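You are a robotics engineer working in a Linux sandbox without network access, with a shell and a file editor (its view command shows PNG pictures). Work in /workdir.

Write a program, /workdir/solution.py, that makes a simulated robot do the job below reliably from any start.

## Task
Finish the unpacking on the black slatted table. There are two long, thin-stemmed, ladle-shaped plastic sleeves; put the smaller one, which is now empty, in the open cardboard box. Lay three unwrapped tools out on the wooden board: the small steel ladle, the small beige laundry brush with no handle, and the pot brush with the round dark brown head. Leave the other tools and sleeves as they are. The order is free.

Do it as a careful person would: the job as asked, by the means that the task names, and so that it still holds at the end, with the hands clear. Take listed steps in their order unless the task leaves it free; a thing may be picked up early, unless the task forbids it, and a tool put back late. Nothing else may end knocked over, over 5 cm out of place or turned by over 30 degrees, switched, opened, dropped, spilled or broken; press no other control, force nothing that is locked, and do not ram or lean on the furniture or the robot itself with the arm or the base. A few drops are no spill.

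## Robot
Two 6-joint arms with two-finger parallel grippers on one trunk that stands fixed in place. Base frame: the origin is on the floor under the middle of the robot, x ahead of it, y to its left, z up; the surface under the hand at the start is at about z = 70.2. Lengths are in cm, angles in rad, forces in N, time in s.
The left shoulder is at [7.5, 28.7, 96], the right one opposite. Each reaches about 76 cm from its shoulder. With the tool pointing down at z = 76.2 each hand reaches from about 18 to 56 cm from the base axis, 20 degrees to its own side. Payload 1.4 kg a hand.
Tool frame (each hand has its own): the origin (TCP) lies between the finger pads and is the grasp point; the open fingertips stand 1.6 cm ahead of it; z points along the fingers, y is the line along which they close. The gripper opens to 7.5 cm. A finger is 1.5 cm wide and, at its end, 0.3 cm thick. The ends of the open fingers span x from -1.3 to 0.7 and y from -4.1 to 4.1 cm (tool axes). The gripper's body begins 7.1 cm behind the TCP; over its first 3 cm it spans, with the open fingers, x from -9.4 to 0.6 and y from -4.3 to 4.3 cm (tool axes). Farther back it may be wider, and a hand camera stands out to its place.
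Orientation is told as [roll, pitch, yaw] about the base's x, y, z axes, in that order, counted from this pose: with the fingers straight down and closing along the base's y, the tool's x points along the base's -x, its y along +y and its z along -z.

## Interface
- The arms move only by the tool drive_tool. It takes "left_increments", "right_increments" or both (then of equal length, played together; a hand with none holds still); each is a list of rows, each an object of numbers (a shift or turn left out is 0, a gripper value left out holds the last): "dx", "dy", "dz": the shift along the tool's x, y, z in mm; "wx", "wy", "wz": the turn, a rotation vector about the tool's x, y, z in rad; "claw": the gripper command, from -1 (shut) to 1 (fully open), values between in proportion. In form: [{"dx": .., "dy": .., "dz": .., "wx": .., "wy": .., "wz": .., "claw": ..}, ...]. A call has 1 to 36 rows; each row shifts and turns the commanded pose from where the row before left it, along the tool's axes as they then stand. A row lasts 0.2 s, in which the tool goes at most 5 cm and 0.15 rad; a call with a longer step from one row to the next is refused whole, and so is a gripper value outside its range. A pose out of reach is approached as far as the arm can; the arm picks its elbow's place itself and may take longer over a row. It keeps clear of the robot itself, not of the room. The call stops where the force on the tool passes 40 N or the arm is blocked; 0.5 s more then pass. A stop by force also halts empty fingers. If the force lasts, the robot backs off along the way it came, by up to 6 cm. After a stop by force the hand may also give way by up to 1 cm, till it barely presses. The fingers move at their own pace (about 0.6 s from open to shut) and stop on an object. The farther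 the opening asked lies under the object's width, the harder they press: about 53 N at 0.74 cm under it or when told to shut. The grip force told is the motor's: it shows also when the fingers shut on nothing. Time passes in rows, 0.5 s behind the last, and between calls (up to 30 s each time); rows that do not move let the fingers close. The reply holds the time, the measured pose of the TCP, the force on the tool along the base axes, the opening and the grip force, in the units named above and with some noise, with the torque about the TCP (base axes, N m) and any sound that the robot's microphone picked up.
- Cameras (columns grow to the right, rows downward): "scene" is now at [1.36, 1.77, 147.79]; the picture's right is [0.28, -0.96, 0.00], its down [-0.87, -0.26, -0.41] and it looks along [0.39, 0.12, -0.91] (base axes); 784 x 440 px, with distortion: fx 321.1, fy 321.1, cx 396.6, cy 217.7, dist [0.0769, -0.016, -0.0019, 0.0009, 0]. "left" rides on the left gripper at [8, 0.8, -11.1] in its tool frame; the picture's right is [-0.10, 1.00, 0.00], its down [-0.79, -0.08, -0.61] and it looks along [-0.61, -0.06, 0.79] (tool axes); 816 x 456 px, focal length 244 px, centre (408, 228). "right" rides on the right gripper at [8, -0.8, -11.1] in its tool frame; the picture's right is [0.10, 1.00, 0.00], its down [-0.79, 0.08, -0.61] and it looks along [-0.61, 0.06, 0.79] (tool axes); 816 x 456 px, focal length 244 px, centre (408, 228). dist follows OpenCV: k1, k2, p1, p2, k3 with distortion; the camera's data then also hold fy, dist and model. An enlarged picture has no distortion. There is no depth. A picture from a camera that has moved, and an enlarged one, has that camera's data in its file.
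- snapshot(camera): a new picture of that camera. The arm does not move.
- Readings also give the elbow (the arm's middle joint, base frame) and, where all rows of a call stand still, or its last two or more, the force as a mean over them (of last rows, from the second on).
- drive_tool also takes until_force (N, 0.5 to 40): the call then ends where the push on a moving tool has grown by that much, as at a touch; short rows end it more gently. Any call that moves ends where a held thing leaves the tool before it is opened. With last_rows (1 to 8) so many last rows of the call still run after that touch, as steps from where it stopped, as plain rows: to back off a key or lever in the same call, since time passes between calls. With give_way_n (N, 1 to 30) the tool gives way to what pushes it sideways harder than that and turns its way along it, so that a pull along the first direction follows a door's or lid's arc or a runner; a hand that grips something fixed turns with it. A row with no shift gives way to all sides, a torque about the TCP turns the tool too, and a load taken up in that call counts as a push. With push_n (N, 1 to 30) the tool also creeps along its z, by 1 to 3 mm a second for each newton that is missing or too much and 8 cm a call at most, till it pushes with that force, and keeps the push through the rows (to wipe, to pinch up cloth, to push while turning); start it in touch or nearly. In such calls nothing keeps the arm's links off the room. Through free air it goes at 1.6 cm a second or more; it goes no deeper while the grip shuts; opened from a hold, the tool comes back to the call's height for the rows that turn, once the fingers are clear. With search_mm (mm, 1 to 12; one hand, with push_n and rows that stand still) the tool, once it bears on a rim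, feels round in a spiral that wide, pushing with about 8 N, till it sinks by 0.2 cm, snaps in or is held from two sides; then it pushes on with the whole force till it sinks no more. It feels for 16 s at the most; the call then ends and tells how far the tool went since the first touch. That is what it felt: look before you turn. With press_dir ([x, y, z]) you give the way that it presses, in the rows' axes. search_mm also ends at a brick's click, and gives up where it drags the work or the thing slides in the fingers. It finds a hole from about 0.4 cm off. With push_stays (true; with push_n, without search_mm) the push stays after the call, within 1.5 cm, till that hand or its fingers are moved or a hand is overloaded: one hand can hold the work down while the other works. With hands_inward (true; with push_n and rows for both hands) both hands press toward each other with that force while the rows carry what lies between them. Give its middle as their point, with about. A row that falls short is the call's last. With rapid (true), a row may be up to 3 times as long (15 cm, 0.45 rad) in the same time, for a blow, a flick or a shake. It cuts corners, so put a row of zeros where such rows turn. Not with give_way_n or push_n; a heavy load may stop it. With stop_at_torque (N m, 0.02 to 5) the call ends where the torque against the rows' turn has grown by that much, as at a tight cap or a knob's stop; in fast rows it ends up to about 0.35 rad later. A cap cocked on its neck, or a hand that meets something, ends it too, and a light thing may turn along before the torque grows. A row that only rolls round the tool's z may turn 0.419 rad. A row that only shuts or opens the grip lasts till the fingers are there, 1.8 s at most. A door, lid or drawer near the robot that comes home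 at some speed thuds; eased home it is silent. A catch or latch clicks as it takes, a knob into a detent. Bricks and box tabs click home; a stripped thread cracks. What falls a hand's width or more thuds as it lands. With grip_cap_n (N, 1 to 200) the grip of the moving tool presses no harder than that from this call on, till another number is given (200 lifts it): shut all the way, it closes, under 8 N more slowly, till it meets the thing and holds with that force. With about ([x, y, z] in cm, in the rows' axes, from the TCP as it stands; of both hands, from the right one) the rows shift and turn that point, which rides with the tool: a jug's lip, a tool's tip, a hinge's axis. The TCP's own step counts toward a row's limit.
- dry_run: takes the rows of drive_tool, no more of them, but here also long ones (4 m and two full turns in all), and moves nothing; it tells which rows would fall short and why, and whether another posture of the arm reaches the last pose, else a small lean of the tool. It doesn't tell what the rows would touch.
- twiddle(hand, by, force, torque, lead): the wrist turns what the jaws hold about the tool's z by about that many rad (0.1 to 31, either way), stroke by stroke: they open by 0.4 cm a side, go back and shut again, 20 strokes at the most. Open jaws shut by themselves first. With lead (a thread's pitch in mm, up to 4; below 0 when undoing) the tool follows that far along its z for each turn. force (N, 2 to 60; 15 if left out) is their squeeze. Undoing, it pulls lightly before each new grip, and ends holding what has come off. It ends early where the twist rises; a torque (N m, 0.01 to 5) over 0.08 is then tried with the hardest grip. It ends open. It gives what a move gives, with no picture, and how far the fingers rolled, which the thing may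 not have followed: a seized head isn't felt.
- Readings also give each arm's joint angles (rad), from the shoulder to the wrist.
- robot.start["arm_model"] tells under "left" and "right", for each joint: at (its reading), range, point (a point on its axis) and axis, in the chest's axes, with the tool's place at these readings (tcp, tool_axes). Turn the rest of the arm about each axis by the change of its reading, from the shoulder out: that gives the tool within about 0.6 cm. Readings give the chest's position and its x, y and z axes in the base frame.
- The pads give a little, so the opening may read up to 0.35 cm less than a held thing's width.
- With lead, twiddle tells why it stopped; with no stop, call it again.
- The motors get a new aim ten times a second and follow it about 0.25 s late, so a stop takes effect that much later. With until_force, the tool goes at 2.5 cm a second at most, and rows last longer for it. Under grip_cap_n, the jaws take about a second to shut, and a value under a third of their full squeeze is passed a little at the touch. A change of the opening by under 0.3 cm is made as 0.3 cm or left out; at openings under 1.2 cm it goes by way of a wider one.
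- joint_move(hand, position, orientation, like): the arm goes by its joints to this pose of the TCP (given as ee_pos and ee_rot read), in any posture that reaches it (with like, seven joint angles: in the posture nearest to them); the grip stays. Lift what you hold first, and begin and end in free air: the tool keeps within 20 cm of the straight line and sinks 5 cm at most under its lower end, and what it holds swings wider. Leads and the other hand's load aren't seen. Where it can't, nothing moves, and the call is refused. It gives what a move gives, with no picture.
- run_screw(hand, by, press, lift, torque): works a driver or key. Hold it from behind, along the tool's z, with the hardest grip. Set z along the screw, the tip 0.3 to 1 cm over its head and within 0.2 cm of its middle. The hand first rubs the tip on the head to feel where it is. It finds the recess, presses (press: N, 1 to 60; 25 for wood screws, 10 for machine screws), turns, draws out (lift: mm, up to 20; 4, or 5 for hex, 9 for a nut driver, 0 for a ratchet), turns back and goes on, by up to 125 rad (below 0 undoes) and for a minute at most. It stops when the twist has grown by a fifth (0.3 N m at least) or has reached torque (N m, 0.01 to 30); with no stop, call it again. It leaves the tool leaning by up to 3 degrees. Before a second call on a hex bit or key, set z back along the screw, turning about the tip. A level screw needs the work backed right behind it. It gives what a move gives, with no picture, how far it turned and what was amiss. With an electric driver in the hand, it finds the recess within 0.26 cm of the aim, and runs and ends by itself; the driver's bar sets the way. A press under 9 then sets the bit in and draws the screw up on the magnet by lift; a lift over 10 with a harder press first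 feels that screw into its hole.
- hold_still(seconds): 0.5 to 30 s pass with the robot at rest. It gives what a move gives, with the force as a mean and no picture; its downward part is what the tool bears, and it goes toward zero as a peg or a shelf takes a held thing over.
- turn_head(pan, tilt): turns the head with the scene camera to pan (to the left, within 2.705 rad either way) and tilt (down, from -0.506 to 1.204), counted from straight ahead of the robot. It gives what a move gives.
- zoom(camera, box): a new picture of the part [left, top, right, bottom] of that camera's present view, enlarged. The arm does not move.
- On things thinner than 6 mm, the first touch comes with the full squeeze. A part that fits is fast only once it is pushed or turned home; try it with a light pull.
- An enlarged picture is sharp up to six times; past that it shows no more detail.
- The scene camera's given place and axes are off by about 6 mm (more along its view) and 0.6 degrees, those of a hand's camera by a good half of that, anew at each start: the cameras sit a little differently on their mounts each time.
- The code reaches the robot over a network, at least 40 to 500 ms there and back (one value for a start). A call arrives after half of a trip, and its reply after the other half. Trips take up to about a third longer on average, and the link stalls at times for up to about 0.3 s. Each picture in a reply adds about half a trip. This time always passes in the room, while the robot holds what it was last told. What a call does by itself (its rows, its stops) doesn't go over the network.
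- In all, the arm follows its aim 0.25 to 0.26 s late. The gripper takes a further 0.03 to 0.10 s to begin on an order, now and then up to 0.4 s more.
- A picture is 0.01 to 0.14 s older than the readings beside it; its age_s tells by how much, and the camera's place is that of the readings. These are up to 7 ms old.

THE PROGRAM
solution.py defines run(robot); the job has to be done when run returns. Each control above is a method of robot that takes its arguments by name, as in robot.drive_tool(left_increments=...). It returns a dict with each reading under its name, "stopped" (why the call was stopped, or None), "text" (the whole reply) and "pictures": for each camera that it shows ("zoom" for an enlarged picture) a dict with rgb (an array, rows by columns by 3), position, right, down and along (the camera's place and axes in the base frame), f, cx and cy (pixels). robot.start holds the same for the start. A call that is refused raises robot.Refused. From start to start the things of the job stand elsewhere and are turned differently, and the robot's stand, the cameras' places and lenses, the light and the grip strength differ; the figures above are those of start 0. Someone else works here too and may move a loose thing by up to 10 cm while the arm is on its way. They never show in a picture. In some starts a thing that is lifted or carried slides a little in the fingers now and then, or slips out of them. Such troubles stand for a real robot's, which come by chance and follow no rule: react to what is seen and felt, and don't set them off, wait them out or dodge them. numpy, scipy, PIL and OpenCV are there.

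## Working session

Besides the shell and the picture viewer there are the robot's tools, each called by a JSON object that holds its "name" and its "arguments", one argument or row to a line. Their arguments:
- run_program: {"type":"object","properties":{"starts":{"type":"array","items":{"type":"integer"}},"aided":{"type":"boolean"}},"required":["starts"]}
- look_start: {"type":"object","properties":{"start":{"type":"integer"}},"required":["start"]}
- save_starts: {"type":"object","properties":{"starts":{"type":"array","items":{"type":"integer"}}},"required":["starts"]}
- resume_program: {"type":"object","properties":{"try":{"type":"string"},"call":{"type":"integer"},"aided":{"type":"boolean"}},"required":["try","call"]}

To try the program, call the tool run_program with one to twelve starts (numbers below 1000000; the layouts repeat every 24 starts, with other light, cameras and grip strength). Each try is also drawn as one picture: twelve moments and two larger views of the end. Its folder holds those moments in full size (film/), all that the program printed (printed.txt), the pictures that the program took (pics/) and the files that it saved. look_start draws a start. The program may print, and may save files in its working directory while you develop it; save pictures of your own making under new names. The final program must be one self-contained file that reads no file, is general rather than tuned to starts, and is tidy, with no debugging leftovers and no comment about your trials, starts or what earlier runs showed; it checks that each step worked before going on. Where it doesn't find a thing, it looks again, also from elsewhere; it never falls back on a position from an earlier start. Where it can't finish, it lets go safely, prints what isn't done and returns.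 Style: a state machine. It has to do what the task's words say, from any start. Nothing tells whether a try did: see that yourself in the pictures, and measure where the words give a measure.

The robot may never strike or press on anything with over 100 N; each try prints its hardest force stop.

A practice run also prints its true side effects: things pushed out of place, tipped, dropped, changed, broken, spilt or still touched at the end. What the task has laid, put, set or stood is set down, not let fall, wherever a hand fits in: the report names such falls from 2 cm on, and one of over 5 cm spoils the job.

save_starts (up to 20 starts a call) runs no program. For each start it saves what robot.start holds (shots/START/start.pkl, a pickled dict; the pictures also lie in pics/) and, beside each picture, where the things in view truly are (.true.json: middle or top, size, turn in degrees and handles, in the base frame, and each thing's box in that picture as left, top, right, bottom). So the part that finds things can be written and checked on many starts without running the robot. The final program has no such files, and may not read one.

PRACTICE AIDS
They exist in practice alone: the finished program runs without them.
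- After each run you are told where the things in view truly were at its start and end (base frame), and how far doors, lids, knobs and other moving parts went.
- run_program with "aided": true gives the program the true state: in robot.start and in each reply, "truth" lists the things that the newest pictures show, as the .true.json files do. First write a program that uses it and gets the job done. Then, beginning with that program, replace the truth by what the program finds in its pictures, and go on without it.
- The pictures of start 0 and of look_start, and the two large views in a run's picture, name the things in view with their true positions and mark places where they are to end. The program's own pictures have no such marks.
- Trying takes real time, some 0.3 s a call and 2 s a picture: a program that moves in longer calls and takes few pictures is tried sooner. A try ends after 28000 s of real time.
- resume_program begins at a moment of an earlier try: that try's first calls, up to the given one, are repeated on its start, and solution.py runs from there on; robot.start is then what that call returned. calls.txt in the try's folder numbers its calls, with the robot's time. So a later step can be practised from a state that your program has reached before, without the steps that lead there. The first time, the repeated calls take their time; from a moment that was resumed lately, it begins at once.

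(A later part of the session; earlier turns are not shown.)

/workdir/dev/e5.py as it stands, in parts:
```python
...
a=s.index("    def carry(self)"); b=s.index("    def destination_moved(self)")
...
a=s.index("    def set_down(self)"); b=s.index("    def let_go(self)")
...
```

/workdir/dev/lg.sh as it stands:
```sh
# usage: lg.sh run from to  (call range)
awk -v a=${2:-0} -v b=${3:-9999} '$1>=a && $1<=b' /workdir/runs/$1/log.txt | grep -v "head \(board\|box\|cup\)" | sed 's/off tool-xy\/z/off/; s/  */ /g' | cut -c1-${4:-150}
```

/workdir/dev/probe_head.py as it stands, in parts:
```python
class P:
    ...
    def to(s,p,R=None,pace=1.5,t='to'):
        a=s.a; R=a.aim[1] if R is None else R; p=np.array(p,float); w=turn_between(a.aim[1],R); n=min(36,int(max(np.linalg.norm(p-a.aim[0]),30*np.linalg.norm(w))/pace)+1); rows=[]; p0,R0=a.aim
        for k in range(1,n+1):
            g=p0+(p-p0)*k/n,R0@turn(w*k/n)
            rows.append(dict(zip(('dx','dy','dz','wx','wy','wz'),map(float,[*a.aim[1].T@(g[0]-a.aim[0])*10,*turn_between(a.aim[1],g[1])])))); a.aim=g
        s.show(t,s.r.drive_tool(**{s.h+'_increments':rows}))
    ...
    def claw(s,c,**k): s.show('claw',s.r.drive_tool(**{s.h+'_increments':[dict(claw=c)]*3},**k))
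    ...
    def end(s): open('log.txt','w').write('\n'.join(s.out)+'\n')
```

{"name": "run_program", "arguments": {
  "starts": [11,15,18,19,20,21,22,23],
  "aided": true
}}

```text
start 11: the program ran to its end; ended at 345 s after 172 calls; force stops 0; side effects: none; picture: runs/035_start11/film.png
truly, at the start (base frame, cm): sauce ladle sleeve middle [59.9, -3.5, 70.9]; dispatch carton middle [32.2, 18.0, 76.7], turned 80.0 degrees; sauce ladle middle [28.8, -11.6, 70.6], turned -13.0 degrees; wooden board middle [40.0, -28.0, 71.3], turned 0.0 degrees; laundry brush middle [63.9, -19.6, 71.4], turned 174.0 degrees; paper cup middle [55.5, -40.0, 75.8], turned -90.0 degrees
truly, at the end (base frame, cm): sauce ladle sleeve middle [31.6, 21.1, 71.8]; dispatch carton middle [32.2, 18.0, 76.7], turned 80.0 degrees; sauce ladle middle [40.8, -22.4, 73.0], turned -7.0 degrees; wooden board middle [40.0, -28.0, 71.3], turned 0.0 degrees; laundry brush middle [33.6, -27.8, 73.6], turned -158.0 degrees; coir pot brush middle [40.4, -31.9, 74.0], turned 14.0 degrees
Done: the sleeve is in the box, the tools on the board.

start 15: the program crashed; ended at 372 s after 156 calls; force stops 8, the hardest at 40 N; side effects: sauce ladle sleeve is still touched; picture: runs/035_start15/film.png
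truly, at the start (base frame, cm): sauce ladle sleeve middle [54.9, -8.5, 70.9]; dispatch carton middle [29.7, 11.8, 76.7], turned -90.0 degrees; sauce ladle middle [23.5, -14.1, 70.6], turned -26.0 degrees; wooden board middle [35.0, -33.0, 71.3], turned 0.0 degrees; laundry brush middle [64.0, -34.0, 71.4], turned 79.0 degrees; coir pot brush middle [72.7, 22.1, 74.6], turned 16.0 degrees; paper cup middle [50.5, -45.0, 75.8], turned -90.0 degrees
truly, at the end (base frame, cm): sauce ladle sleeve middle [32.6, 12.0, 98.3]; dispatch carton middle [29.7, 11.8, 76.7], turned -90.0 degrees; sauce ladle middle [36.8, -27.8, 73.0], turned -7.0 degrees; wooden board middle [35.0, -33.0, 71.3], turned 0.0 degrees; laundry brush middle [28.9, -33.0, 73.6], turned -159.0 degrees; coir pot brush middle [72.7, 22.1, 74.6], turned 16.0 degrees
Interrupted in set_down: stopped in row 20 (right hand): the arm was blocked; the commanded pose is now the measured one
Interrupted in carry: stopped in row 18 (right hand): the force on the tool passed its limit at 40 N
Interrupted in carry: stopped in row 6 (right hand): the force on the tool passed its limit at 40 N
Interrupted in carry: stopped in row 6 (right hand): the force on the tool passed its limit at 40 N
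Interrupted in carry: stopped in row 10 (right hand): the force on the tool passed its limit at 40 N
Interrupted in carry: stopped in row 27 (right hand): the force on the tool passed its limit at 40 N
Interrupted in carry: stopped in row 35 (right hand): the force on the tool passed its limit at 40 N
Interrupted in recover: stopped in row 17 (right hand): the force on the tool passed its limit at 40 N
Interrupted in carry: stopped in row 35 (right hand): the force on the tool passed its limit at 40 N
Traceback (most recent call last):
  File "solution.py", line 1543, in run
    try: Job(_S[0]).run()
         ~~~~~~~~~~~~~~^^
  File "solution.py", line 1132, in run
    state = state()
  File "solution.py", line 1527, in st
    t=_tm.process_time(); _log(n.upper()); r=g(s)
                                             ~^^^
  File "solution.py", line 1430, in recover
    self.arm.shut(GRIPS[self.plan.name].force)
    ~~~~~~~~~~~~~^^^^^^^^^^^^^^^^^^^^^^^^^^^^^
  File "solution.py", line 1522, in shut
    def shut(s,f): h0(s,f); _log('    shut',s.opening)
                   ~~^^^^^
  File "solution.py", line 631, in shut
    self.drive([{'claw': -1.0}] * 3, grip_cap_n=force)
    ~~~~~~~~~~^^^^^^^^^^^^^^^^^^^^^^^^^^^^^^^^^^^^^^^^
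  File "solution.py", line 575, in drive
    reply = self.robot.drive_tool(**{self.hand + '_increments': rows[k:k + 36]}, **options)
  File "solution.py", line 1475, in f
    if s.t>1100 or _tm.time()-s.t0>2400: raise RuntimeError('watchdog')
                                         ^^^^^^^^^^^^^^^^^^^^^^^^^^^^^^
RuntimeError: watchdog

start 18: the program ran to its end; ended at 375 s after 205 calls; force stops 0; side effects: none; picture: runs/035_start18/film.png
truly, at the start (base frame, cm): sauce ladle sleeve middle [59.9, -3.5, 70.9]; dispatch carton middle [31.9, 15.1, 76.7], turned -82.0 degrees; sauce ladle middle [46.6, -13.8, 70.8], turned -172.0 degrees; wooden board middle [40.0, -28.0, 71.3], turned 0.0 degrees; laundry brush middle [64.2, -22.3, 71.4], turned -95.0 degrees; coir pot brush middle [77.7, 27.1, 74.6], turned 16.0 degrees; paper cup middle [55.5, -40.0, 75.8], turned -90.0 degrees
truly, at the end (base frame, cm): sauce ladle sleeve middle [31.0, 17.0, 71.9]; dispatch carton middle [31.9, 15.1, 76.7], turned -82.0 degrees; sauce ladle middle [39.8, -22.5, 73.0], turned -173.0 degrees; wooden board middle [40.0, -28.0, 71.3], turned 0.0 degrees; laundry brush middle [38.0, -28.1, 73.6], turned 156.0 degrees; coir pot brush middle [44.1, -32.5, 74.0], turned 14.0 degrees
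Done: the sleeve is in the box, the tools on the board.

start 19: the program ran to its end; ended at 403 s after 191 calls; force stops 0; side effects: none; picture: runs/035_start19/film.png
truly, at the start (base frame, cm): sauce ladle sleeve middle [54.9, -8.5, 70.9]; dispatch carton middle [32.7, 16.6, 76.7], turned 84.0 degrees; sauce ladle middle [23.8, -13.6, 70.6], turned 12.0 degrees; wooden board middle [35.0, -33.0, 71.3], turned 0.0 degrees; laundry brush middle [55.0, -30.1, 71.4], turned -123.0 degrees; coir pot brush middle [72.7, 22.1, 74.6], turned 16.0 degrees; paper cup middle [50.5, -45.0, 75.8], turned -90.0 degrees
truly, at the end (base frame, cm): sauce ladle sleeve middle [34.2, 19.7, 71.7]; dispatch carton middle [34.0, 16.4, 76.7], turned 84.0 degrees; sauce ladle middle [34.7, -39.5, 73.0], turned 5.0 degrees; wooden board middle [35.0, -33.0, 71.3], turned 0.0 degrees; laundry brush middle [31.0, -34.0, 73.6], turned 160.0 degrees; coir pot brush middle [37.3, -30.2, 74.0], turned -13.0 degrees; paper cup middle [50.8, -46.4, 75.8], turned -88.0 degrees
Interrupted in carry: the arm fell short
Done: the sleeve is in the box, the tools on the board.

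start 20: the program ran to its end; ended at 356 s after 175 calls; force stops 0; side effects: none; picture: runs/035_start20/film.png
truly, at the start (base frame, cm): sauce ladle sleeve middle [59.9, -3.5, 70.9]; dispatch carton middle [36.5, 15.9, 76.7], turned 165.0 degrees; sauce ladle middle [29.3, -7.7, 70.6], turned -8.0 degrees; wooden board middle [40.0, -28.0, 71.3], turned 0.0 degrees; laundry brush middle [66.8, -22.6, 71.4], turned -41.0 degrees; coir pot brush middle [77.7, 27.1, 74.6], turned 16.0 degrees
truly, at the end (base frame, cm): sauce ladle sleeve middle [40.5, 16.3, 71.7]; dispatch carton middle [36.5, 16.2, 76.7], turned 165.0 degrees; sauce ladle middle [41.9, -23.4, 73.0], turned -5.0 degrees; wooden board middle [40.0, -28.0, 71.3], turned 0.0 degrees; laundry brush middle [31.8, -28.9, 73.6], turned -72.0 degrees; coir pot brush middle [42.4, -32.5, 74.0], turned 15.0 degrees
Done: the sleeve is in the box, the tools on the board.

start 21: the program ran to its end; ended at 445 s after 208 calls; force stops 0; side effects: none; picture: runs/035_start21/film.png
truly, at the start (base frame, cm): sauce ladle sleeve middle [54.9, -8.5, 70.9]; dispatch carton middle [35.3, 15.5, 76.7], turned 168.0 degrees; sauce ladle middle [23.8, -15.8, 70.6], turned -20.0 degrees; wooden board middle [35.0, -33.0, 71.3], turned 0.0 degrees; laundry brush middle [64.6, -30.3, 71.4], turned -68.0 degrees; coir pot brush middle [72.7, 22.1, 74.6], turned 16.0 degrees; paper cup middle [50.5, -45.0, 75.8], turned -90.0 degrees
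truly, at the end (base frame, cm): sauce ladle sleeve middle [38.6, 17.4, 71.7]; dispatch carton middle [34.5, 17.3, 76.7], turned 170.0 degrees; sauce ladle middle [35.5, -27.6, 73.0], turned -6.0 degrees; wooden board middle [35.0, -33.0, 71.3], turned 0.0 degrees; laundry brush middle [28.1, -33.6, 73.6], turned -102.0 degrees; coir pot brush middle [38.4, -37.3, 74.0], turned 14.0 degrees; paper cup middle [50.5, -45.0, 75.8], turned -90.0 degrees
Done: the sleeve is in the box, the tools on the board.

start 22: the program ran to its end; ended at 465 s after 243 calls; force stops 0; side effects: none; picture: runs/035_start22/film.png
truly, at the start (base frame, cm): sauce ladle sleeve middle [59.9, -3.5, 70.9]; dispatch carton middle [34.1, 16.1, 76.7], turned 92.0 degrees; sauce ladle middle [34.0, -12.3, 70.8], turned -21.0 degrees; wooden board middle [40.0, -28.0, 71.3], turned 0.0 degrees; laundry brush middle [68.5, -31.9, 71.4], turned -178.0 degrees; coir pot brush middle [77.7, 27.1, 74.6], turned 16.0 degrees; paper cup middle [55.5, -40.0, 75.8], turned -90.0 degrees
truly, at the end (base frame, cm): sauce ladle sleeve middle [34.2, 17.8, 71.7]; dispatch carton middle [34.1, 16.1, 76.7], turned 92.0 degrees; sauce ladle middle [42.1, -22.8, 73.0], turned -6.0 degrees; wooden board middle [40.0, -28.0, 71.3], turned 0.0 degrees; laundry brush middle [33.8, -28.0, 73.6], turned -155.0 degrees; coir pot brush middle [44.8, -29.2, 74.0], turned -35.0 degrees
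Done: the sleeve is in the box, the tools on the board.

start 23: the program ran to its end; ended at 365 s after 191 calls; force stops 0; side effects: none; picture: runs/035_start23/film.png
truly, at the start (base frame, cm): sauce ladle sleeve middle [54.9, 1.5, 70.9]; dispatch carton middle [35.3, 19.8, 76.7], turned 3.0 degrees; sauce ladle middle [28.5, -7.7, 70.8], turned -179.0 degrees; wooden board middle [35.0, -23.0, 71.3], turned 0.0 degrees; laundry brush middle [69.4, -15.3, 71.4], turned 109.0 degrees; coir pot brush middle [72.7, 32.1, 74.6], turned 16.0 degrees; paper cup middle [50.5, -35.0, 75.8], turned -90.0 degrees
truly, at the end (base frame, cm): sauce ladle sleeve middle [37.7, 20.0, 71.7]; dispatch carton middle [35.3, 19.8, 76.7], turned 3.0 degrees; sauce ladle middle [34.5, -17.9, 73.0], turned -174.0 degrees; wooden board middle [35.0, -23.0, 71.3], turned 0.0 degrees; laundry brush middle [33.9, -23.2, 73.6], turned 169.0 degrees; coir pot brush middle [38.6, -27.4, 74.0], turned 15.0 degrees
Done: the sleeve is in the box, the tools on the board.
```

```bash
cd /workdir/dev; sh lg.sh 035_start15 85 160 | grep -v "head \(ladle\|pot\|laundry\)" | cut -c1-140 | head -110
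```

```text
 85 168.8 find#32 hand ladle [0.59] [22.8 -13.5 -26.1 70.2] err [-0.7 0.6 -0.1]
 86 171.0 settle [24.8 -14.4 75.7] off [0.05 -0.06 0.05] rot [-0.0 -0.1 -0.1] lag [0.2 -0.1 0.1]
 87 171.0 find#33 hand ladle [0.61] [22.4 -13.3 -26.1 70.2] err [-1.1 0.8 -0.1]
 90 174.2 settle [24.4 -14.3 75.7] off [-0.08 -0.06 -0.04] rot [0.0 0.2 0.1] lag [-0.2 -0.0 -0.1]
 90 174.2 GRASP
 94 179.7 settle [24.4 -14.3 72.3] off [-0.03 0.04 -0.04] rot [0.0 0.1 -0.2] lag [0.2 0.1 0.1]
 95 182.2 shut 1.62
 95 182.2 CARRY
 98 193.4 moved#34 board stays 0.62 [0.63] err [0.5 0.1 -0.3]
 98 193.4 SET_DOWN
 99 195.8 settle [38.0 -28.1 76.5] off [-0.14 0.03 -0.07] rot [0.0 0.6 -0.1] lag [0.1 0.1 0.2]
100 197.3 settle [38.0 -28.1 74.2] off [0.03 -0.06 0.24] rot [-0.1 0.1 -0.0] lag [0.1 0.0 0.4]
101 197.3 moved#35 board stays 0.52 [0.53] err [0.5 0.1 -0.3]
103 201.3 SURVEY
109 205.8 find#39 head sleeve [0.73] [55.7 -8.3 4.0 70.2] err [0.6 0.1 0.5]
109 205.8 CHOOSE
109 205.8 plan sleeve right merit 0.46 place -2.0 head 0 lean 20 -> [30.8 13.4 75.6 70.8] cpu 0.0
109 205.8 APPROACH
111 217.7 ALIGN
112 218.8 settle [53.7 -8.4 78.2] off [-0.12 -0.11 -0.34] rot [-0.1 0.2 0.0] lag [0.2 -0.0 0.5]
113 218.8 find#43 hand sleeve [0.83] [55.5 -8.0 3.0 70.2] err [0.4 0.5 -0.5]
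115 221.5 settle [53.5 -8.1 75.6] off [0.13 -0.01 0.06] rot [-0.0 -0.1 -0.1] lag [0.1 -0.2 0.6]
116 221.5 find#44 hand sleeve [0.83] [55.3 -8.0 3.0 70.2] err [0.2 0.5 -0.5]
119 224.7 settle [53.3 -8.1 75.6] off [-0.41 -0.13 -0.53] rot [0.5 1.0 -0.1] lag [-0.4 -0.3 -1.0]
119 224.7 GRASP
122 229.5 settle [53.3 -8.1 72.2] off [0.03 0.08 -0.01] rot [-0.1 -0.5 -0.1] lag [0.1 0.0 0.6]
123 233.3 shut 0.18
123 233.3 CARRY
126 245.7 moved#45 box stays 0.67 [0.67] err [1.1 0.1 -0.1]
126 245.7 SET_DOWN
127 248.2 settle [30.3 11.5 87.8] off [0.49 -0.30 1.36] rot [0.7 -1.2 0.2] lag [0.8 0.4 1.8]
128 253.4 PRINT Interrupted in set_down: stopped in row 20 (right hand): the arm was blocked; the commanded pose is now the measured one
128 253.4 RECOVER
129 254.6 shut 0.18
130 256.7 REPLAN
130 256.7 plan sleeve right merit 0.87 place -2.0 head 0 lean 20 -> [30.8 13.4 75.6 70.8] cpu 0.0
130 256.7 CARRY
131 261.1 PRINT Interrupted in carry: stopped in row 18 (right hand): the force on the tool passed its limit at 40 N
131 261.1 RECOVER
132 262.4 shut 0.18
133 268.1 REPLAN
133 268.1 plan sleeve right merit 0.87 place -2.0 head 0 lean 20 -> [30.8 13.4 75.6 70.8] cpu 0.0
133 268.1 CARRY
137 293.5 PRINT Interrupted in carry: stopped in row 6 (right hand): the force on the tool passed its limit at 40 N
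137 293.5 RECOVER
138 294.7 shut 0.18
140 304.3 REPLAN
140 304.3 plan sleeve right merit 0.87 place -2.0 head 0 lean 20 -> [30.8 13.4 75.6 70.8] cpu 0.0
140 304.3 CARRY
141 306.2 PRINT Interrupted in carry: stopped in row 6 (right hand): the force on the tool passed its limit at 40 N
141 306.2 RECOVER
142 307.5 shut 0.18
144 322.1 REPLAN
144 322.1 plan sleeve right merit 0.87 place -2.0 head 0 lean 20 -> [30.8 13.4 75.6 70.8] cpu 0.0
144 322.1 CARRY
145 324.8 PRINT Interrupted in carry: stopped in row 10 (right hand): the force on the tool passed its limit at 40 N
145 324.8 RECOVER
146 326.0 shut 0.18
147 333.3 REPLAN
147 333.3 plan sleeve right merit 0.87 place -2.0 head 0 lean 20 -> [30.8 13.4 75.6 70.8] cpu 0.0
147 333.3 CARRY
148 339.4 PRINT Interrupted in carry: stopped in row 27 (right hand): the force on the tool passed its limit at 40 N
148 339.4 RECOVER
149 340.7 shut 0.18
150 345.6 REPLAN
150 345.6 plan sleeve right merit 0.87 place -2.0 head 0 lean 20 -> [30.8 13.4 75.6 70.8] cpu 0.0
150 345.6 CARRY
151 353.3 PRINT Interrupted in carry: stopped in row 35 (right hand): the force on the tool passed its limit at 40 N
151 353.3 RECOVER
152 354.5 shut 0.18
153 358.4 PRINT Interrupted in recover: stopped in row 17 (right hand): the force on the tool passed its limit at 40 N
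153 358.4 RECOVER
154 359.7 shut 0.18
155 364.6 REPLAN
155 364.6 plan sleeve right merit 0.87 place -2.0 head 0 lean 20 -> [30.8 13.4 75.6 70.8] cpu 0.0
155 364.6 CARRY
156 372.2 PRINT Interrupted in carry: stopped in row 35 (right hand): the force on the tool passed its limit at 40 N
156 372.2 RECOVER
156 372.2 real 2474 s
```

View /workdir/runs/035_start15/film.png

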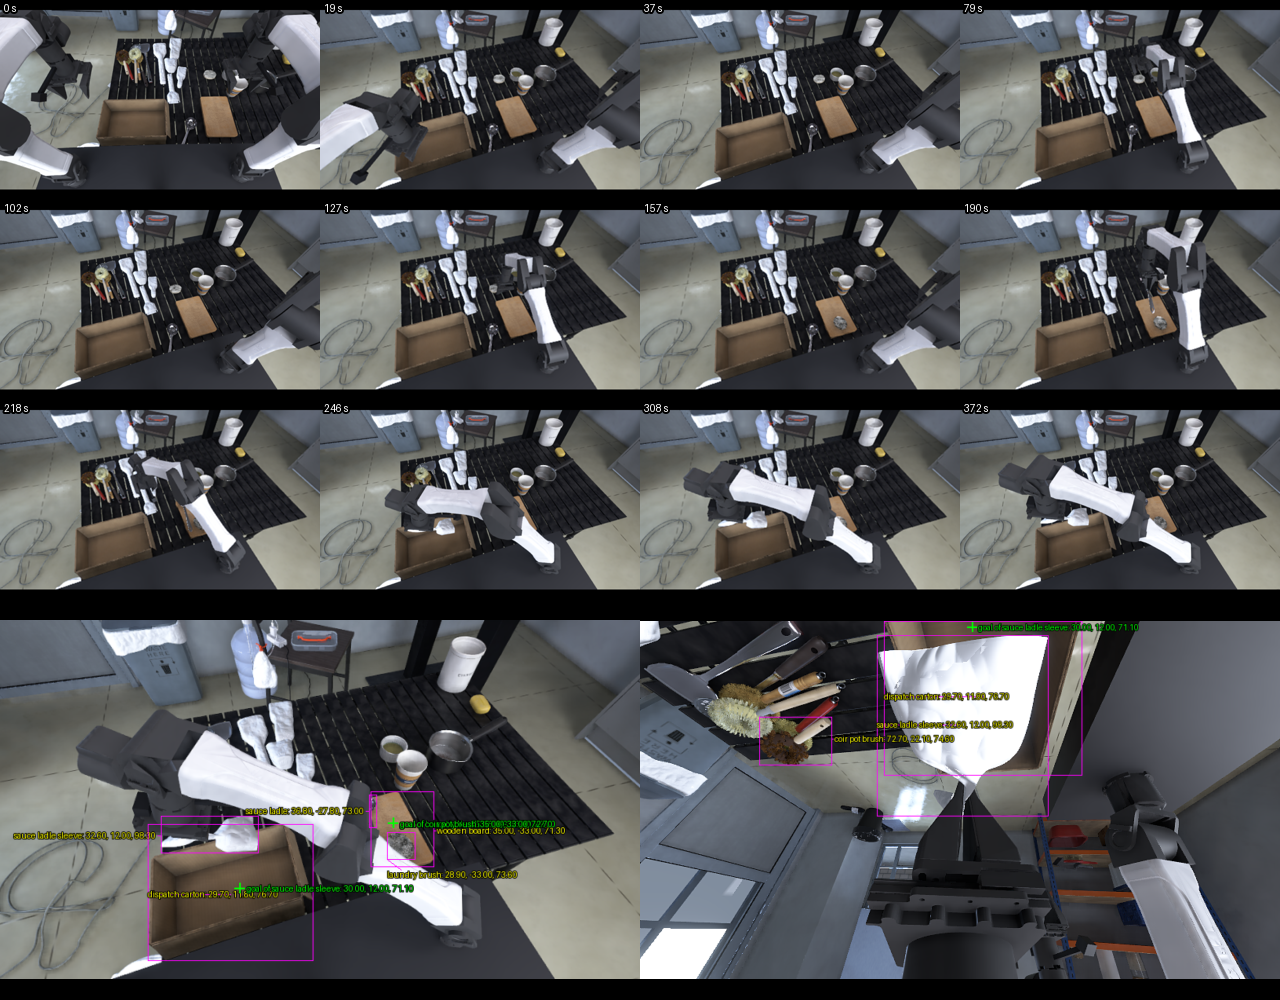

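```bash
cd /workdir; ls runs | tail -32 | tr '\n' ' '; for r in runs/03[01]*; do echo "== $r"; ls $r; cat $r/printed.txt | cut -c1-200 | head -50; done; cat dev/probe_head.py
```

```text
027_start3 027_start4 027_start5 028_start5 029_start10 029_start3 029_start4 029_start5 029_start6 029_start7 029_start8 029_start9 030_start9 031_start9 032_start3 033_start3 034_start11 034_start12 034_start13 034_start14 034_start15 034_start17 034_start3 034_start9 035_start11 035_start15 035_start18 035_start19 035_start20 035_start21 035_start22 035_start23 == runs/030_start9
calls.txt
film
film.png
log.txt
pics
printed.txt
solution.py
== runs/031_start9
calls.txt
film
film.png
log.txt
pics
printed.txt
solution.py

class P:
    def __init__(s,robot,hand='right'):
        s.r=robot; s.h=hand; s.a=Arm(robot,hand); s.a.shift=np.zeros(3); s.out=[]; s.T={}; s.show('start',robot.start)
    def show(s,t,r):
        a=s.a; a.note(r); j,sp=a.inverse(a.read); q=np.array(r[s.h+'_joint angles'])[[0,1,3,4,5,6]]; q[4]=np.pi/2-q[4]
        s.out.append(' '.join(map(str,(r['time'],t,np.round(a.read[0],1),'off',np.round(a.read[0]-a.aim[0],1),'F',r[s.h+'_force'],'lag',np.round((a.inverse(a.aim)[0]-q)*1000).astype(int),'sp %.1f'%sp,'op',a.opening,r[s.h+'_finger_force'],(r['stopped'] or '')[:17]))))
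        if r['stopped']: a.aim=a.read
    def to(s,p,R=None,pace=1.5,t='to'):
        a=s.a; R=a.aim[1] if R is None else R; p=np.array(p,float); w=turn_between(a.aim[1],R); n=min(36,int(max(np.linalg.norm(p-a.aim[0]),30*np.linalg.norm(w))/pace)+1); rows=[]; p0,R0=a.aim
        for k in range(1,n+1):
            g=p0+(p-p0)*k/n,R0@turn(w*k/n)
            rows.append(dict(zip(('dx','dy','dz','wx','wy','wz'),map(float,[*a.aim[1].T@(g[0]-a.aim[0])*10,*turn_between(a.aim[1],g[1])])))); a.aim=g
        s.show(t,s.r.drive_tool(**{s.h+'_increments':rows}))
    def by(s,d,pace=.4,t='by'): s.to(s.a.aim[0]+d,None,pace,t+str(list(d)))
    def claw(s,c,**k): s.show('claw',s.r.drive_tool(**{s.h+'_increments':[dict(claw=c)]*3},**k))
    def look(s,name='sauce ladle sleeve',cam='scene'):
        r=s.r.snapshot(camera=cam)
        for t in r.get('truth',[]):
            if t['name']==name: s.out.append('   TRUE '+' '.join(str(v) for k,v in t.items() if k not in('name','size')))
    def end(s): open('log.txt','w').write('\n'.join(s.out)+'\n')
```

```bash
cd /workdir/dev; sh lg.sh 035_start19 0 999 | grep -A32 "plan sleeve" | grep -v "head \(ladle\|pot\|laundry\)" | cut -c1-140 | head -60; sed -n 120,132p ../runs/035_start15/calls.txt | cut -c1-200
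```

```text
 86 168.8 plan sleeve right merit 0.71 place -2.0 head 0 lean 20 -> [33.8 19.6 69.5 70.8] cpu 0.2
 86 168.8 APPROACH
 88 182.3 ALIGN
 89 184.0 settle [53.5 -9.2 78.2] off [-0.51 0.13 -1.53] rot [0.1 1.7 -0.2] lag [0.2 -0.1 -1.6]
 90 184.0 find#34 hand sleeve [0.84] [54.9 -8.6 2.0 70.2] err [-0.2 -0.2 -1.5]
 91 185.8 settle [52.9 -8.7 75.6] off [-0.10 0.03 -0.06] rot [-0.1 -0.1 -0.2] lag [0.1 -0.0 -1.6]
 92 185.8 find#35 hand sleeve [0.82] [54.7 -8.6 2.0 70.2] err [-0.4 -0.2 -1.5]
 92 185.8 settle [52.7 -8.7 75.6] off [0.05 0.03 -0.06] rot [-0.1 -0.1 -0.2] lag [0.1 -0.0 -1.6]
 92 185.8 GRASP
 95 191.3 settle [52.7 -8.7 72.2] off [-0.18 -0.07 -0.08] rot [-0.1 0.0 0.0] lag [0.3 0.1 -0.4]
 96 195.7 shut 0.2
 96 195.7 CARRY
 97 200.4 TEXT right hand out of reach, approached as far as the arm can: row 19 (row 19: joint 4 at its end (1 is at the shoulder); short b
 98 201.3 TEXT right hand out of reach, approached as far as the arm can: row 1 (row 1: the arm can't take that pose from this posture; shor
 98 201.3 PRINT Interrupted in carry: the arm fell short
 98 201.3 RECOVER
 99 202.6 shut 0.2
100 204.5 REPLAN
100 204.5 plan sleeve right merit 0.76 place -2.0 head 0 lean 20 -> [33.8 19.6 69.5 70.8] cpu 0.1
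100 204.5 CARRY
105 232.4 moved#36 box stays 0.60 [0.6] err [0.8 0.2 -0.2]
105 232.4 SET_DOWN
106 235.7 settle [33.0 17.5 87.7] off [-0.71 0.13 -0.16] rot [0.1 -0.2 0.0] lag [0.0 -0.1 0.1]
109 247.2 settle [33.0 17.5 74.7] off [0.43 -0.04 0.25] rot [0.2 -0.7 -0.1] lag [0.1 0.5 0.8]
113 252.8 settle [33.0 17.5 72.4] off [-0.09 0.02 0.33] rot [-0.3 0.4 0.3] lag [-0.2 0.1 1.9]
115 254.3 moved#37 box stays 0.59 [0.59] err [0.8 0.2 -0.2]
117 259.1 SURVEY
124 269.4 find#41 head sleeve [] [34.8 16.6 83.8 70.8] err [0.7 -3.8 8.7]
124 269.4 CHOOSE
124 269.4 plan pot brush left merit 1.35 place -3.5 head 0 lean 46 -> [38.0 -17.0 0.0 70.2] cpu 3.2
124 269.4 APPROACH
126 285.9 ALIGN
127 286.8 settle [71.1 21.4 79.8] off [0.24 0.04 0.08] rot [-0.1 -0.2 -0.1] lag [-0.0 0.2 0.4]
128 286.8 fit#45 [73.9 22.4 16.8 73.9 18.7] err [0.7 0.2 0.8]
130 290.4 settle [70.1 21.3 77.9] off [0.08 0.02 -0.11] rot [-0.1 -0.2 -0.0] lag [-0.4 0.2 -1.3]
131 290.4 fit#46 [74.1 22.7 16.6 73.9 16.7] err [0.9 0.5 0.6]
134 293.8 settle [70.4 21.6 78.0] off [0.15 -0.14 0.47] rot [0.0 -0.2 -0.1] lag [-0.2 -0.3 -0.5]
134 293.8 GRASP
137 297.9 settle [70.4 21.6 74.6] off [-0.08 0.03 -0.10] rot [0.1 -0.2 0.0] lag [0.0 -0.3 0.7]
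138 299.8 shut 1.8
138 299.8 CARRY
141 315.0 swing#47 [0.0 -3.5] true tilt 8
141 315.0 SET_DOWN
143 322.3 settle [34.6 -17.0 74.7] off [-0.11 0.02 -0.22] rot [0.1 -0.1 -0.0] lag [-0.2 -0.2 0.4]
147 326.5 settle [34.6 -17.0 72.4] off [0.15 -0.17 -0.09] rot [0.3 -0.6 -0.0] lag [0.4 -1.1 1.1]
150 330.8 SURVEY
157 341.1 find#51 head sleeve [] [34.8 16.6 83.8 70.8] err [0.7 -3.8 8.7]
120 226.5 s drive_tool
121 228.2 s drive_tool
122 229.5 s drive_tool
123 233.3 s drive_tool
124 241.3 s drive_tool
125 245.7 s drive_tool
126 245.8 s snapshot
127 248.2 s drive_tool
128 253.4 s drive_tool
129 254.6 s drive_tool
130 256.7 s drive_tool
131 261.1 s drive_tool
132 262.4 s drive_tool
```

```bash
cd /workdir; for r in runs/03[01]*; do echo "== $r"; sed -n '/^def run(robot)/,$p' $r/solution.py | tail -n 32 | grep -v "Job(robot)" | cut -c1-200; cut -c1-150 $r/log.txt | sed 's/  */ /g' | head -60; done; grep TEXT runs/035_start19/log.txt
```

```text
== runs/030_start9
    def __init__(s,robot,hand='right'):
        s.r=robot; s.h=hand; s.a=Arm(robot,hand); s.a.shift=np.zeros(3); s.out=[]; s.T={}; s.show('start',robot.start)
    def show(s,t,r):
        a=s.a; a.note(r); j,sp=a.inverse(a.read); q=np.array(r[s.h+'_joint angles'])[[0,1,3,4,5,6]]; q[4]=np.pi/2-q[4]
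        s.out.append(' '.join(map(str,(r['time'],t,np.round(a.read[0],1),'off',np.round(a.read[0]-a.aim[0],1),'F',r[s.h+'_force'],'lag',np.round((a.inverse(a.aim)[0]-q)*1000).astype(int),'sp %.1f'%sp,
        if r['stopped']: a.aim=a.read
    def to(s,p,R=None,pace=1.5,t='to'):
        a=s.a; R=a.aim[1] if R is None else R; p=np.array(p,float); w=turn_between(a.aim[1],R); n=min(36,int(max(np.linalg.norm(p-a.aim[0]),30*np.linalg.norm(w))/pace)+1); rows=[]; p0,R0=a.aim
        for k in range(1,n+1):
            g=p0+(p-p0)*k/n,R0@turn(w*k/n)
            rows.append(dict(zip(('dx','dy','dz','wx','wy','wz'),map(float,[*a.aim[1].T@(g[0]-a.aim[0])*10,*turn_between(a.aim[1],g[1])])))); a.aim=g
        s.show(t,s.r.drive_tool(**{s.h+'_increments':rows}))
    def by(s,d,pace=.4,t='by'): s.to(s.a.aim[0]+d,None,pace,t+str(list(d)))
    def claw(s,c,**k): s.show('claw',s.r.drive_tool(**{s.h+'_increments':[dict(claw=c)]*3},**k))
    def look(s,name='sauce ladle sleeve',cam='scene'):
        r=s.r.snapshot(camera=cam)
        for t in r.get('truth',[]):
            if t['name']==name: s.out.append('   TRUE '+' '.join(str(v) for k,v in t.items() if k not in('name','size')))
    def end(s): open('log.txt','w').write('\n'.join(s.out)+'\n')

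def run(robot):
    import time
    p=P(robot)
    try:
        p.look(cam='right'); t=time.time()
        p.claw(0.9/3.75-1,grip_cap_n=200); p.look(cam='right')
        p.by([0,0,4],pace=1.0); p.look(cam='right')
        p.by([-2,-2,10],pace=1.5); p.look(cam='right')
        p.by([-15,-5,0],pace=1.5); p.look(cam='right')
        p.by([15,5,0],pace=2.5); p.look(cam='right'); p.look()
        p.out.append('real %.0f'%(time.time()-t))
    finally: p.end()
190.9 start [53.5 3.6 73. ] off [0. 0. 0.] F [-1.6, -1.0, 1.1] lag [ 0 -44 89 -44 0 -1] sp 0.0 op 4.6 0.1 
 TRUE [54.6, 1.0, 70.9] [[66.2, 0.8, 70.4], [66.0, 3.1, 70.4], [43.2, 3.8, 71.3], [43.7, -3.4, 72.4]] 73.5
192.9 claw [53.4 3.3 73. ] off [-0.1 -0.2 0. ] F [2.7, 0.8, 1.2] lag [ 0 -27 55 -37 7 2] sp 0.0 op 0.82 0.1 
 TRUE [54.6, 0.2, 71.2] [[65.8, 1.1, 70.4], [44.7, 4.9, 72.7], [43.9, -3.6, 70.6], [65.8, -1.2, 70.3]] 73.7
194.6 by[0, 0, 4] [52.4 2.7 74.9] off [-1.1 -0.9 -2.1] F [3.3, 3.0, -3.0] lag [ -2 -44 17 -25 7 2] sp 0.1 op 0.82 0.1 
 TRUE [53.7, -0.4, 71.1] [[65.0, 0.7, 70.4], [43.4, 3.8, 72.4], [42.8, -3.8, 70.5], [65.0, -1.6, 70.3]] 73.6
196.7 by[-2, -2, 10] [51. 1.2 85.5] off [-0.5 -0.3 -1.5] F [1.1, 1.3, -3.4] lag [ -2 -54 51 -45 10 -1] sp 0.4 op 0.82 0.1 
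 TRUE [53.7, -0.3, 71.1] [[65.0, 0.7, 70.4], [43.3, 3.8, 72.4], [42.8, -3.8, 70.4], [65.0, -1.6, 70.3]] 73.6
199.6 by[-15, -5, 0] [36.2 -3.9 86.5] off [-0.3 -0.5 -0.5] F [7.1, 4.8, 0.5] lag [ 7 -23 17 -38 -8 9] sp 14.1 op 0.82 0.0 
 TRUE [53.7, -0.3, 71.1] [[65.0, 0.7, 70.4], [43.3, 3.8, 72.4], [42.8, -3.8, 70.4], [65.0, -1.6, 70.3]] 73.6
201.8 by[15, 5, 0] [51.1 1.4 87.1] off [-0.4 -0.2 0.1] F [-10.0, -6.9, -1.8] lag [ -6 -3 12 -26 10 2] sp 0.5 op 0.82 0.1 
 TRUE [53.7, -0.3, 71.1] [[65.0, 0.7, 70.4], [43.3, 3.8, 72.4], [42.8, -3.8, 70.4], [65.0, -1.6, 70.3]] 73.6
 TRUE [53.7, -0.3, 71.1] [[65.0, 0.7, 70.4], [43.3, 3.8, 72.4], [42.8, -3.8, 70.4], [65.0, -1.6, 70.3]] 73.6
real 24
== runs/031_start9
        s.r=robot; s.h=hand; s.a=Arm(robot,hand); s.a.shift=np.zeros(3); s.out=[]; s.T={}; s.show('start',robot.start)
    def show(s,t,r):
        a=s.a; a.note(r); j,sp=a.inverse(a.read); q=np.array(r[s.h+'_joint angles'])[[0,1,3,4,5,6]]; q[4]=np.pi/2-q[4]
        s.out.append(' '.join(map(str,(r['time'],t,np.round(a.read[0],1),'off',np.round(a.read[0]-a.aim[0],1),'F',r[s.h+'_force'],'lag',np.round((a.inverse(a.aim)[0]-q)*1000).astype(int),'sp %.1f'%sp,
        if r['stopped']: a.aim=a.read
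    def to(s,p,R=None,pace=1.5,t='to'):
        a=s.a; R=a.aim[1] if R is None else R; p=np.array(p,float); w=turn_between(a.aim[1],R); n=min(36,int(max(np.linalg.norm(p-a.aim[0]),30*np.linalg.norm(w))/pace)+1); rows=[]; p0,R0=a.aim
        for k in range(1,n+1):
            g=p0+(p-p0)*k/n,R0@turn(w*k/n)
            rows.append(dict(zip(('dx','dy','dz','wx','wy','wz'),map(float,[*a.aim[1].T@(g[0]-a.aim[0])*10,*turn_between(a.aim[1],g[1])])))); a.aim=g
        s.show(t,s.r.drive_tool(**{s.h+'_increments':rows}))
    def by(s,d,pace=.4,t='by'): s.to(s.a.aim[0]+d,None,pace,t+str(list(d)))
    def claw(s,c,**k): s.show('claw',s.r.drive_tool(**{s.h+'_increments':[dict(claw=c)]*3},**k))
    def look(s,name='sauce ladle sleeve',cam='scene'):
        r=s.r.snapshot(camera=cam)
        for t in r.get('truth',[]):
            if t['name']==name: s.out.append('   TRUE '+' '.join(str(v) for k,v in t.items() if k not in('name','size')))
    def end(s): open('log.txt','w').write('\n'.join(s.out)+'\n')

def run(robot):
    import time
    p=P(robot)
    try:
        for k,(cap,dz) in enumerate(((3,0),(3,0),(3,0),(1,0),(20,0),(3,0.5))):
            t=time.time(); p.out.append('-- cap %s dz %s'%(cap,dz)); home=p.a.aim[0].copy() if k==0 else home
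            p.to(home+[0,0,dz],pace=.5)
            p.claw(-1,grip_cap_n=cap)
            p.by([-3,-3,4],pace=1.2); p.look(cam='right')
            p.to(home+[0,0,.3],pace=.3)
            p.claw(0.2)
            p.out.append('real %.0f'%(time.time()-t))
    finally: p.end()
190.9 start [53.5 3.6 73. ] off [0. 0. 0.] F [-1.6, -1.0, 1.1] lag [ 0 -44 89 -44 0 -1] sp 0.0 op 4.6 0.1 
-- cap 3 dz 0
191.7 to [53.5 3.6 73. ] off [-0. 0. 0.] F [-0.7, -0.6, 0.8] lag [ 0 -44 89 -46 0 -1] sp 0.0 op 4.6 0.0 
196.2 claw [53. 3.2 72.9] off [-0.5 -0.4 -0.1] F [0.3, -0.4, 1.9] lag [ 0 -20 43 -46 0 -1] sp 0.1 op 0.2 6.8 
197.8 by[-3, -3, 4] [49.8 0.1 75.7] off [-0.8 -0.5 -1.3] F [10.1, 8.1, -2.3] lag [ -2 -34 19 -38 5 -4] sp 3.8 op 0.2 6.9 
 TRUE [51.5, -1.2, 73.9] [[62.6, 0.1, 72.3], [62.0, 2.4, 72.4], [41.3, 1.9, 74.8], [42.2, -6.7, 73.2]] 76.4
202.4 to [53. 3.1 73.3] off [-0.5 -0.5 -0. ] F [-6.1, -5.1, 2.6] lag [ 0 -1 5 -28 0 8] sp 0.1 op 0.2 6.7 
204.2 claw [52.9 3.1 73. ] off [-0.6 -0.5 -0.3] F [3.1, 2.2, 0.1] lag [ 0 -3 0 -24 4 2] sp 0.1 op 4.48 0.0 
real 45
-- cap 3 dz 0
205.0 to [52.9 3.1 73. ] off [-0.6 -0.4 0. ] F [2.0, 1.6, -0.3] lag [ 0 3 1 -29 4 2] sp 0.1 op 4.48 0.1 
208.8 claw [53. 3.2 72.9] off [-0.5 -0.4 -0. ] F [2.8, 1.9, 1.7] lag [ 0 -23 50 -51 0 2] sp 0.1 op 0.2 6.8 
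210.4 by[-3, -3, 4] [49.6 0. 75.8] off [-0.9 -0.5 -1.2] F [2.2, 2.5, -0.9] lag [ -4 -20 -2 -27 5 -7] sp 4.0 op 0.2 7.0 
 TRUE [51.5, -1.1, 74.0] [[62.5, 0.1, 72.5], [61.9, 2.4, 72.6], [41.3, 2.2, 74.9], [41.9, -6.5, 73.3]] 76.5
214.9 to [53. 3.2 73.1] off [-0.5 -0.4 -0.2] F [-5.5, -3.4, 2.1] lag [ 0 -5 8 -26 0 8] sp 0.1 op 0.2 6.7 
216.3 claw [53. 3.2 73.1] off [-0.5 -0.4 -0.2] F [-2.7, -1.5, 1.9] lag [ 0 -26 50 -47 0 4] sp 0.1 op 4.48 0.1 
real 48
-- cap 3 dz 0
217.1 to [53. 3.2 72.9] off [-0.5 -0.4 -0.1] F [-2.4, -2.1, 1.9] lag [ 0 -23 50 -53 0 4] sp 0.0 op 4.48 0.1 
221.2 claw [53.1 3.4 72.9] off [-0.4 -0.2 -0.1] F [-1.4, -1.5, 2.3] lag [ 0 -42 89 -65 -5 -3] sp 0.0 op 0.19 7.0 
222.3 by[-3, -3, 4] [52.6 2.8 73.4] off [ 2.1 2.3 -3.6] F [-13.6, -9.3, 0.4] lag [ -11 -270 396 -135 -3 -19] sp 1.0 op 0.19 6.6 stopped in row 3
 TRUE [54.2, 0.8, 71.6] [[65.3, 1.7, 70.5], [64.8, 4.0, 70.6], [43.9, 4.1, 72.4], [44.8, -4.6, 70.8]] 74.0
223.9 to [53.5 3.6 73.5] off [-0. 0.1 0.2] F [-2.2, -1.2, 1.7] lag [ -1 -20 48 -19 0 7] sp 0.1 op 0.19 6.9 
225.3 claw [53.6 3.6 73.5] off [0. 0.1 0.2] F [-2.4, -0.1, 2.2] lag [ -1 -37 83 -35 0 5] sp 0.0 op 4.55 0.0 
real 66
-- cap 1 dz 0
226.1 to [53.6 3.4 73.1] off [ 0.1 -0.1 0.1] F [-1.2, -1.4, 2.1] lag [ 3 -54 115 -57 0 -4] sp -0.0 op 4.55 0.0 
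229.9 claw [53.7 3.2 72.8] off [ 0.1 -0.4 -0.2] F [-0.2, -0.9, -0.5] lag [ 3 -66 125 -57 13 5] sp 0.0 op 0.18 18.8 
231.5 by[-3, -3, 4] [50.3 0.4 75.8] off [-0.2 -0.1 -1.1] F [1.1, 1.8, -0.9] lag [ -2 -29 12 -2 11 -5] sp 3.7 op 0.18 19.0 
 TRUE [52.1, -0.8, 74.0] [[63.2, 0.4, 72.3], [62.6, 2.7, 72.5], [41.8, 2.2, 74.8], [42.7, -6.2, 73.6]] 76.6
236.0 to [53.6 3.5 73.5] off [ 0.1 -0.1 0.2] F [-1.5, -2.9, 1.7] lag [ 1 -18 45 -17 6 5] sp 0.1 op 0.18 19.3 
237.6 claw [53.5 3.4 73.2] off [ 0. -0.1 -0.1] F [-0.4, 0.4, -0.2] lag [ 1 -35 69 -30 6 5] sp 0.0 op 4.54 0.0 
real 110
-- cap 20 dz 0
238.4 to [53.5 3.4 73.2] off [ 0. -0.1 0.2] F [0.4, 0.0, 0.6] lag [ 1 -29 69 -35 6 5] sp 0.0 op 4.54 0.0 
242.5 claw [53.5 3.5 73.4] off [ 0. -0.1 0.4] F [-2.0, -1.9, 1.4] lag [ 1 -28 75 -42 2 2] sp 0.0 op 0.18 22.1 
243.6 by[-3, -3, 4] [53.4 3.2 73. ] off [ 2.9 2.6 -3.9] F [-21.4, -15.3, 2.3] lag [ -11 -354 553 -191 7 -7] sp 0.3 op 0.18 22.3 stopped in row
 TRUE [54.8, 0.9, 71.1] [[65.9, 2.0, 70.3], [65.3, 4.3, 70.3], [44.7, 4.2, 71.5], [45.4, -4.5, 70.8]] 73.4
244.7 to [53.6 3.6 74. ] off [ 0.1 -0. 0.7] F [-6.2, -4.0, 1.7] lag [ 2 -7 41 -29 0 1] sp 0.0 op 0.18 22.6 
246.3 claw [53.8 3.4 73.8] off [ 0.3 -0.2 0.6] F [-0.8, -1.0, 1.2] lag [ 6 -47 118 -67 0 -12] sp -0.0 op 4.45 0.1 
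real 110
-- cap 3 dz 0.5
247.1 to [53.8 3.4 73.9] off [ 0.3 -0.2 0.4] F [-0.8, -0.4, 1.3] lag [ 6 -51 120 -66 0 -13] sp 0.0 op 4.45 0.0 
251.5 claw [53.7 3.5 73.9] off [ 0.2 -0. 0.4] F [-0.8, -1.6, 1.5] lag [ 4 -51 120 -66 -2 -5] sp -0.0 op 0.34 5.0 
252.7 by[-3, -3, 4] [53.7 3.8 74. ] off [ 3.2 3.3 -3.5] F [6.4, 3.4, -1.4] lag [ -15 -446 753 -298 3 -2] sp 0.0 op 0.29 2.9 stopped in row 3 
 TRUE [54.9, 1.3, 71.2] [[65.9, 1.7, 70.4], [65.5, 4.0, 70.4], [45.5, 5.8, 71.7], [44.9, -3.2, 70.7]] 73.4
254.1 to [53.6 3.7 74. ] off [0.1 0.1 0.7] F [11.9, 9.1, 0.7] lag [ -1 -15 57 -44 1 -4] sp 0.2 op 0.18 6.7 
255.7 claw [53.6 3.7 74. ] off [0. 0.1 0.7] F [-6.6, -4.3, 1.7] lag [ -1 -14 57 -46 1 -4] sp 0.2 op 4.54 0.1 
real 121
 79 162.7 TEXT right hand out of reach, approached as far as the arm can: row 1 (row 1: the arm can't take that pose from this posture; short by 0.0 cm and 0.052 rad)
 97 200.4 TEXT right hand out of reach, approached as far as the arm can: row 19 (row 19: joint 4 at its end (1 is at the shoulder); short by 0.6 cm and 0.017 rad)
 98 201.3 TEXT right hand out of reach, approached as far as the arm can: row 1 (row 1: the arm can't take that pose from this posture; short by 0.8 cm and 0.017 rad)
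```

```bash
cd /workdir/dev; cat > pa.py <<'E'

import time
def true(p):
    for t in p.r.snapshot(camera='right').get('truth',[]):
        if t['name']=='sauce ladle sleeve': return t
    for t in p.r.snapshot(camera='scene').get('truth',[]):
        if t['name']=='sauce ladle sleeve': return t
def attempt(p,home,w,cap=200,wiggle=True):
    p.out.append('-- width %s cap %s'%(w,cap))
    p.claw(w/3.75-1,grip_cap_n=cap); t0=time.time()
    p.to(home+[-1,0,7],pace=1.0); dt=time.time()-t0; t=true(p); p.out.append('   real %.1f TRUE %s'%(dt,t and (t['centre'],[c[2] for c in t['corners']])))
    ok=t and t['centre'][2]>75
    if ok and wiggle:
        t0=time.time(); p.to(home+[-12,0,18],pace=1.5); p.to(home+[-12,-12,18],pace=2); p.to(home+[-1,0,7],pace=1.5); dt=time.time()-t0; t=true(p); p.out.append('   wiggled real %.1f TRUE %s'%(dt,t and (t['centre'],[c[2] for c in t['corners']])))
    if not ok: p.claw(3/3.75-1)
    p.to(home,pace=.8)
    return ok
E
cat > pb.py <<'E'
def run(robot):
    p=P(robot)
    try:
        home=p.a.aim[0].copy()+[0,0,-.4]; p.out.append(str(true(p)))
        for w in (.65,.5,.4,.3,.22):
            if attempt(p,home,w): break
    finally: p.end()
E
cat m.py probe_head.py pa.py pb.py > ../solution.py
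```

```text
(no output)
```

{"name": "resume_program", "arguments": {
  "try": "035_start15",
  "call": 122,
  "aided": true
}}

```text
start 15: the program ran to its end; ended at 274 s after 24 calls; force stops 0; side effects: sauce ladle sleeve is still touched; picture: runs/036_start15/film.png
truly, at the start (base frame, cm): sauce ladle sleeve middle [54.9, -8.5, 70.9]; dispatch carton middle [29.7, 11.8, 76.7], turned -90.0 degrees; sauce ladle middle [23.5, -14.1, 70.6], turned -26.0 degrees; wooden board middle [35.0, -33.0, 71.3], turned 0.0 degrees; laundry brush middle [64.0, -34.0, 71.4], turned 79.0 degrees; coir pot brush middle [72.7, 22.1, 74.6], turned 16.0 degrees; paper cup middle [50.5, -45.0, 75.8], turned -90.0 degrees
truly, at the end (base frame, cm): sauce ladle sleeve middle [51.9, -10.1, 71.1]; dispatch carton middle [29.7, 11.8, 76.7], turned -90.0 degrees; sauce ladle middle [36.8, -27.8, 73.0], turned -7.0 degrees; wooden board middle [35.0, -33.0, 71.3], turned 0.0 degrees; laundry brush middle [28.9, -33.0, 73.6], turned -159.0 degrees; coir pot brush middle [72.7, 22.1, 74.6], turned 16.0 degrees; flat brush sleeve middle [62.8, -15.0, 71.0]; laundry brush sleeve middle [72.3, -8.9, 71.8]; ladle sleeve middle [74.9, -2.3, 71.1]; skimmer middle [74.2, 12.1, 71.3], turned 15.0 degrees; wok turner middle [77.0, 7.9, 71.1], turned 10.0 degrees; sisal pot brush middle [70.8, 13.4, 71.9], turned 9.0 degrees; nylon pot brush middle [69.8, 14.8, 73.9], turned 4.0 degrees; shoe brush sleeve middle [87.8, -12.7, 71.4]; red-handled pot brush middle [70.6, 20.1, 71.6], turned 21.0 degrees; paper cup middle [50.5, -45.0, 75.8], turned -90.0 degrees
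```

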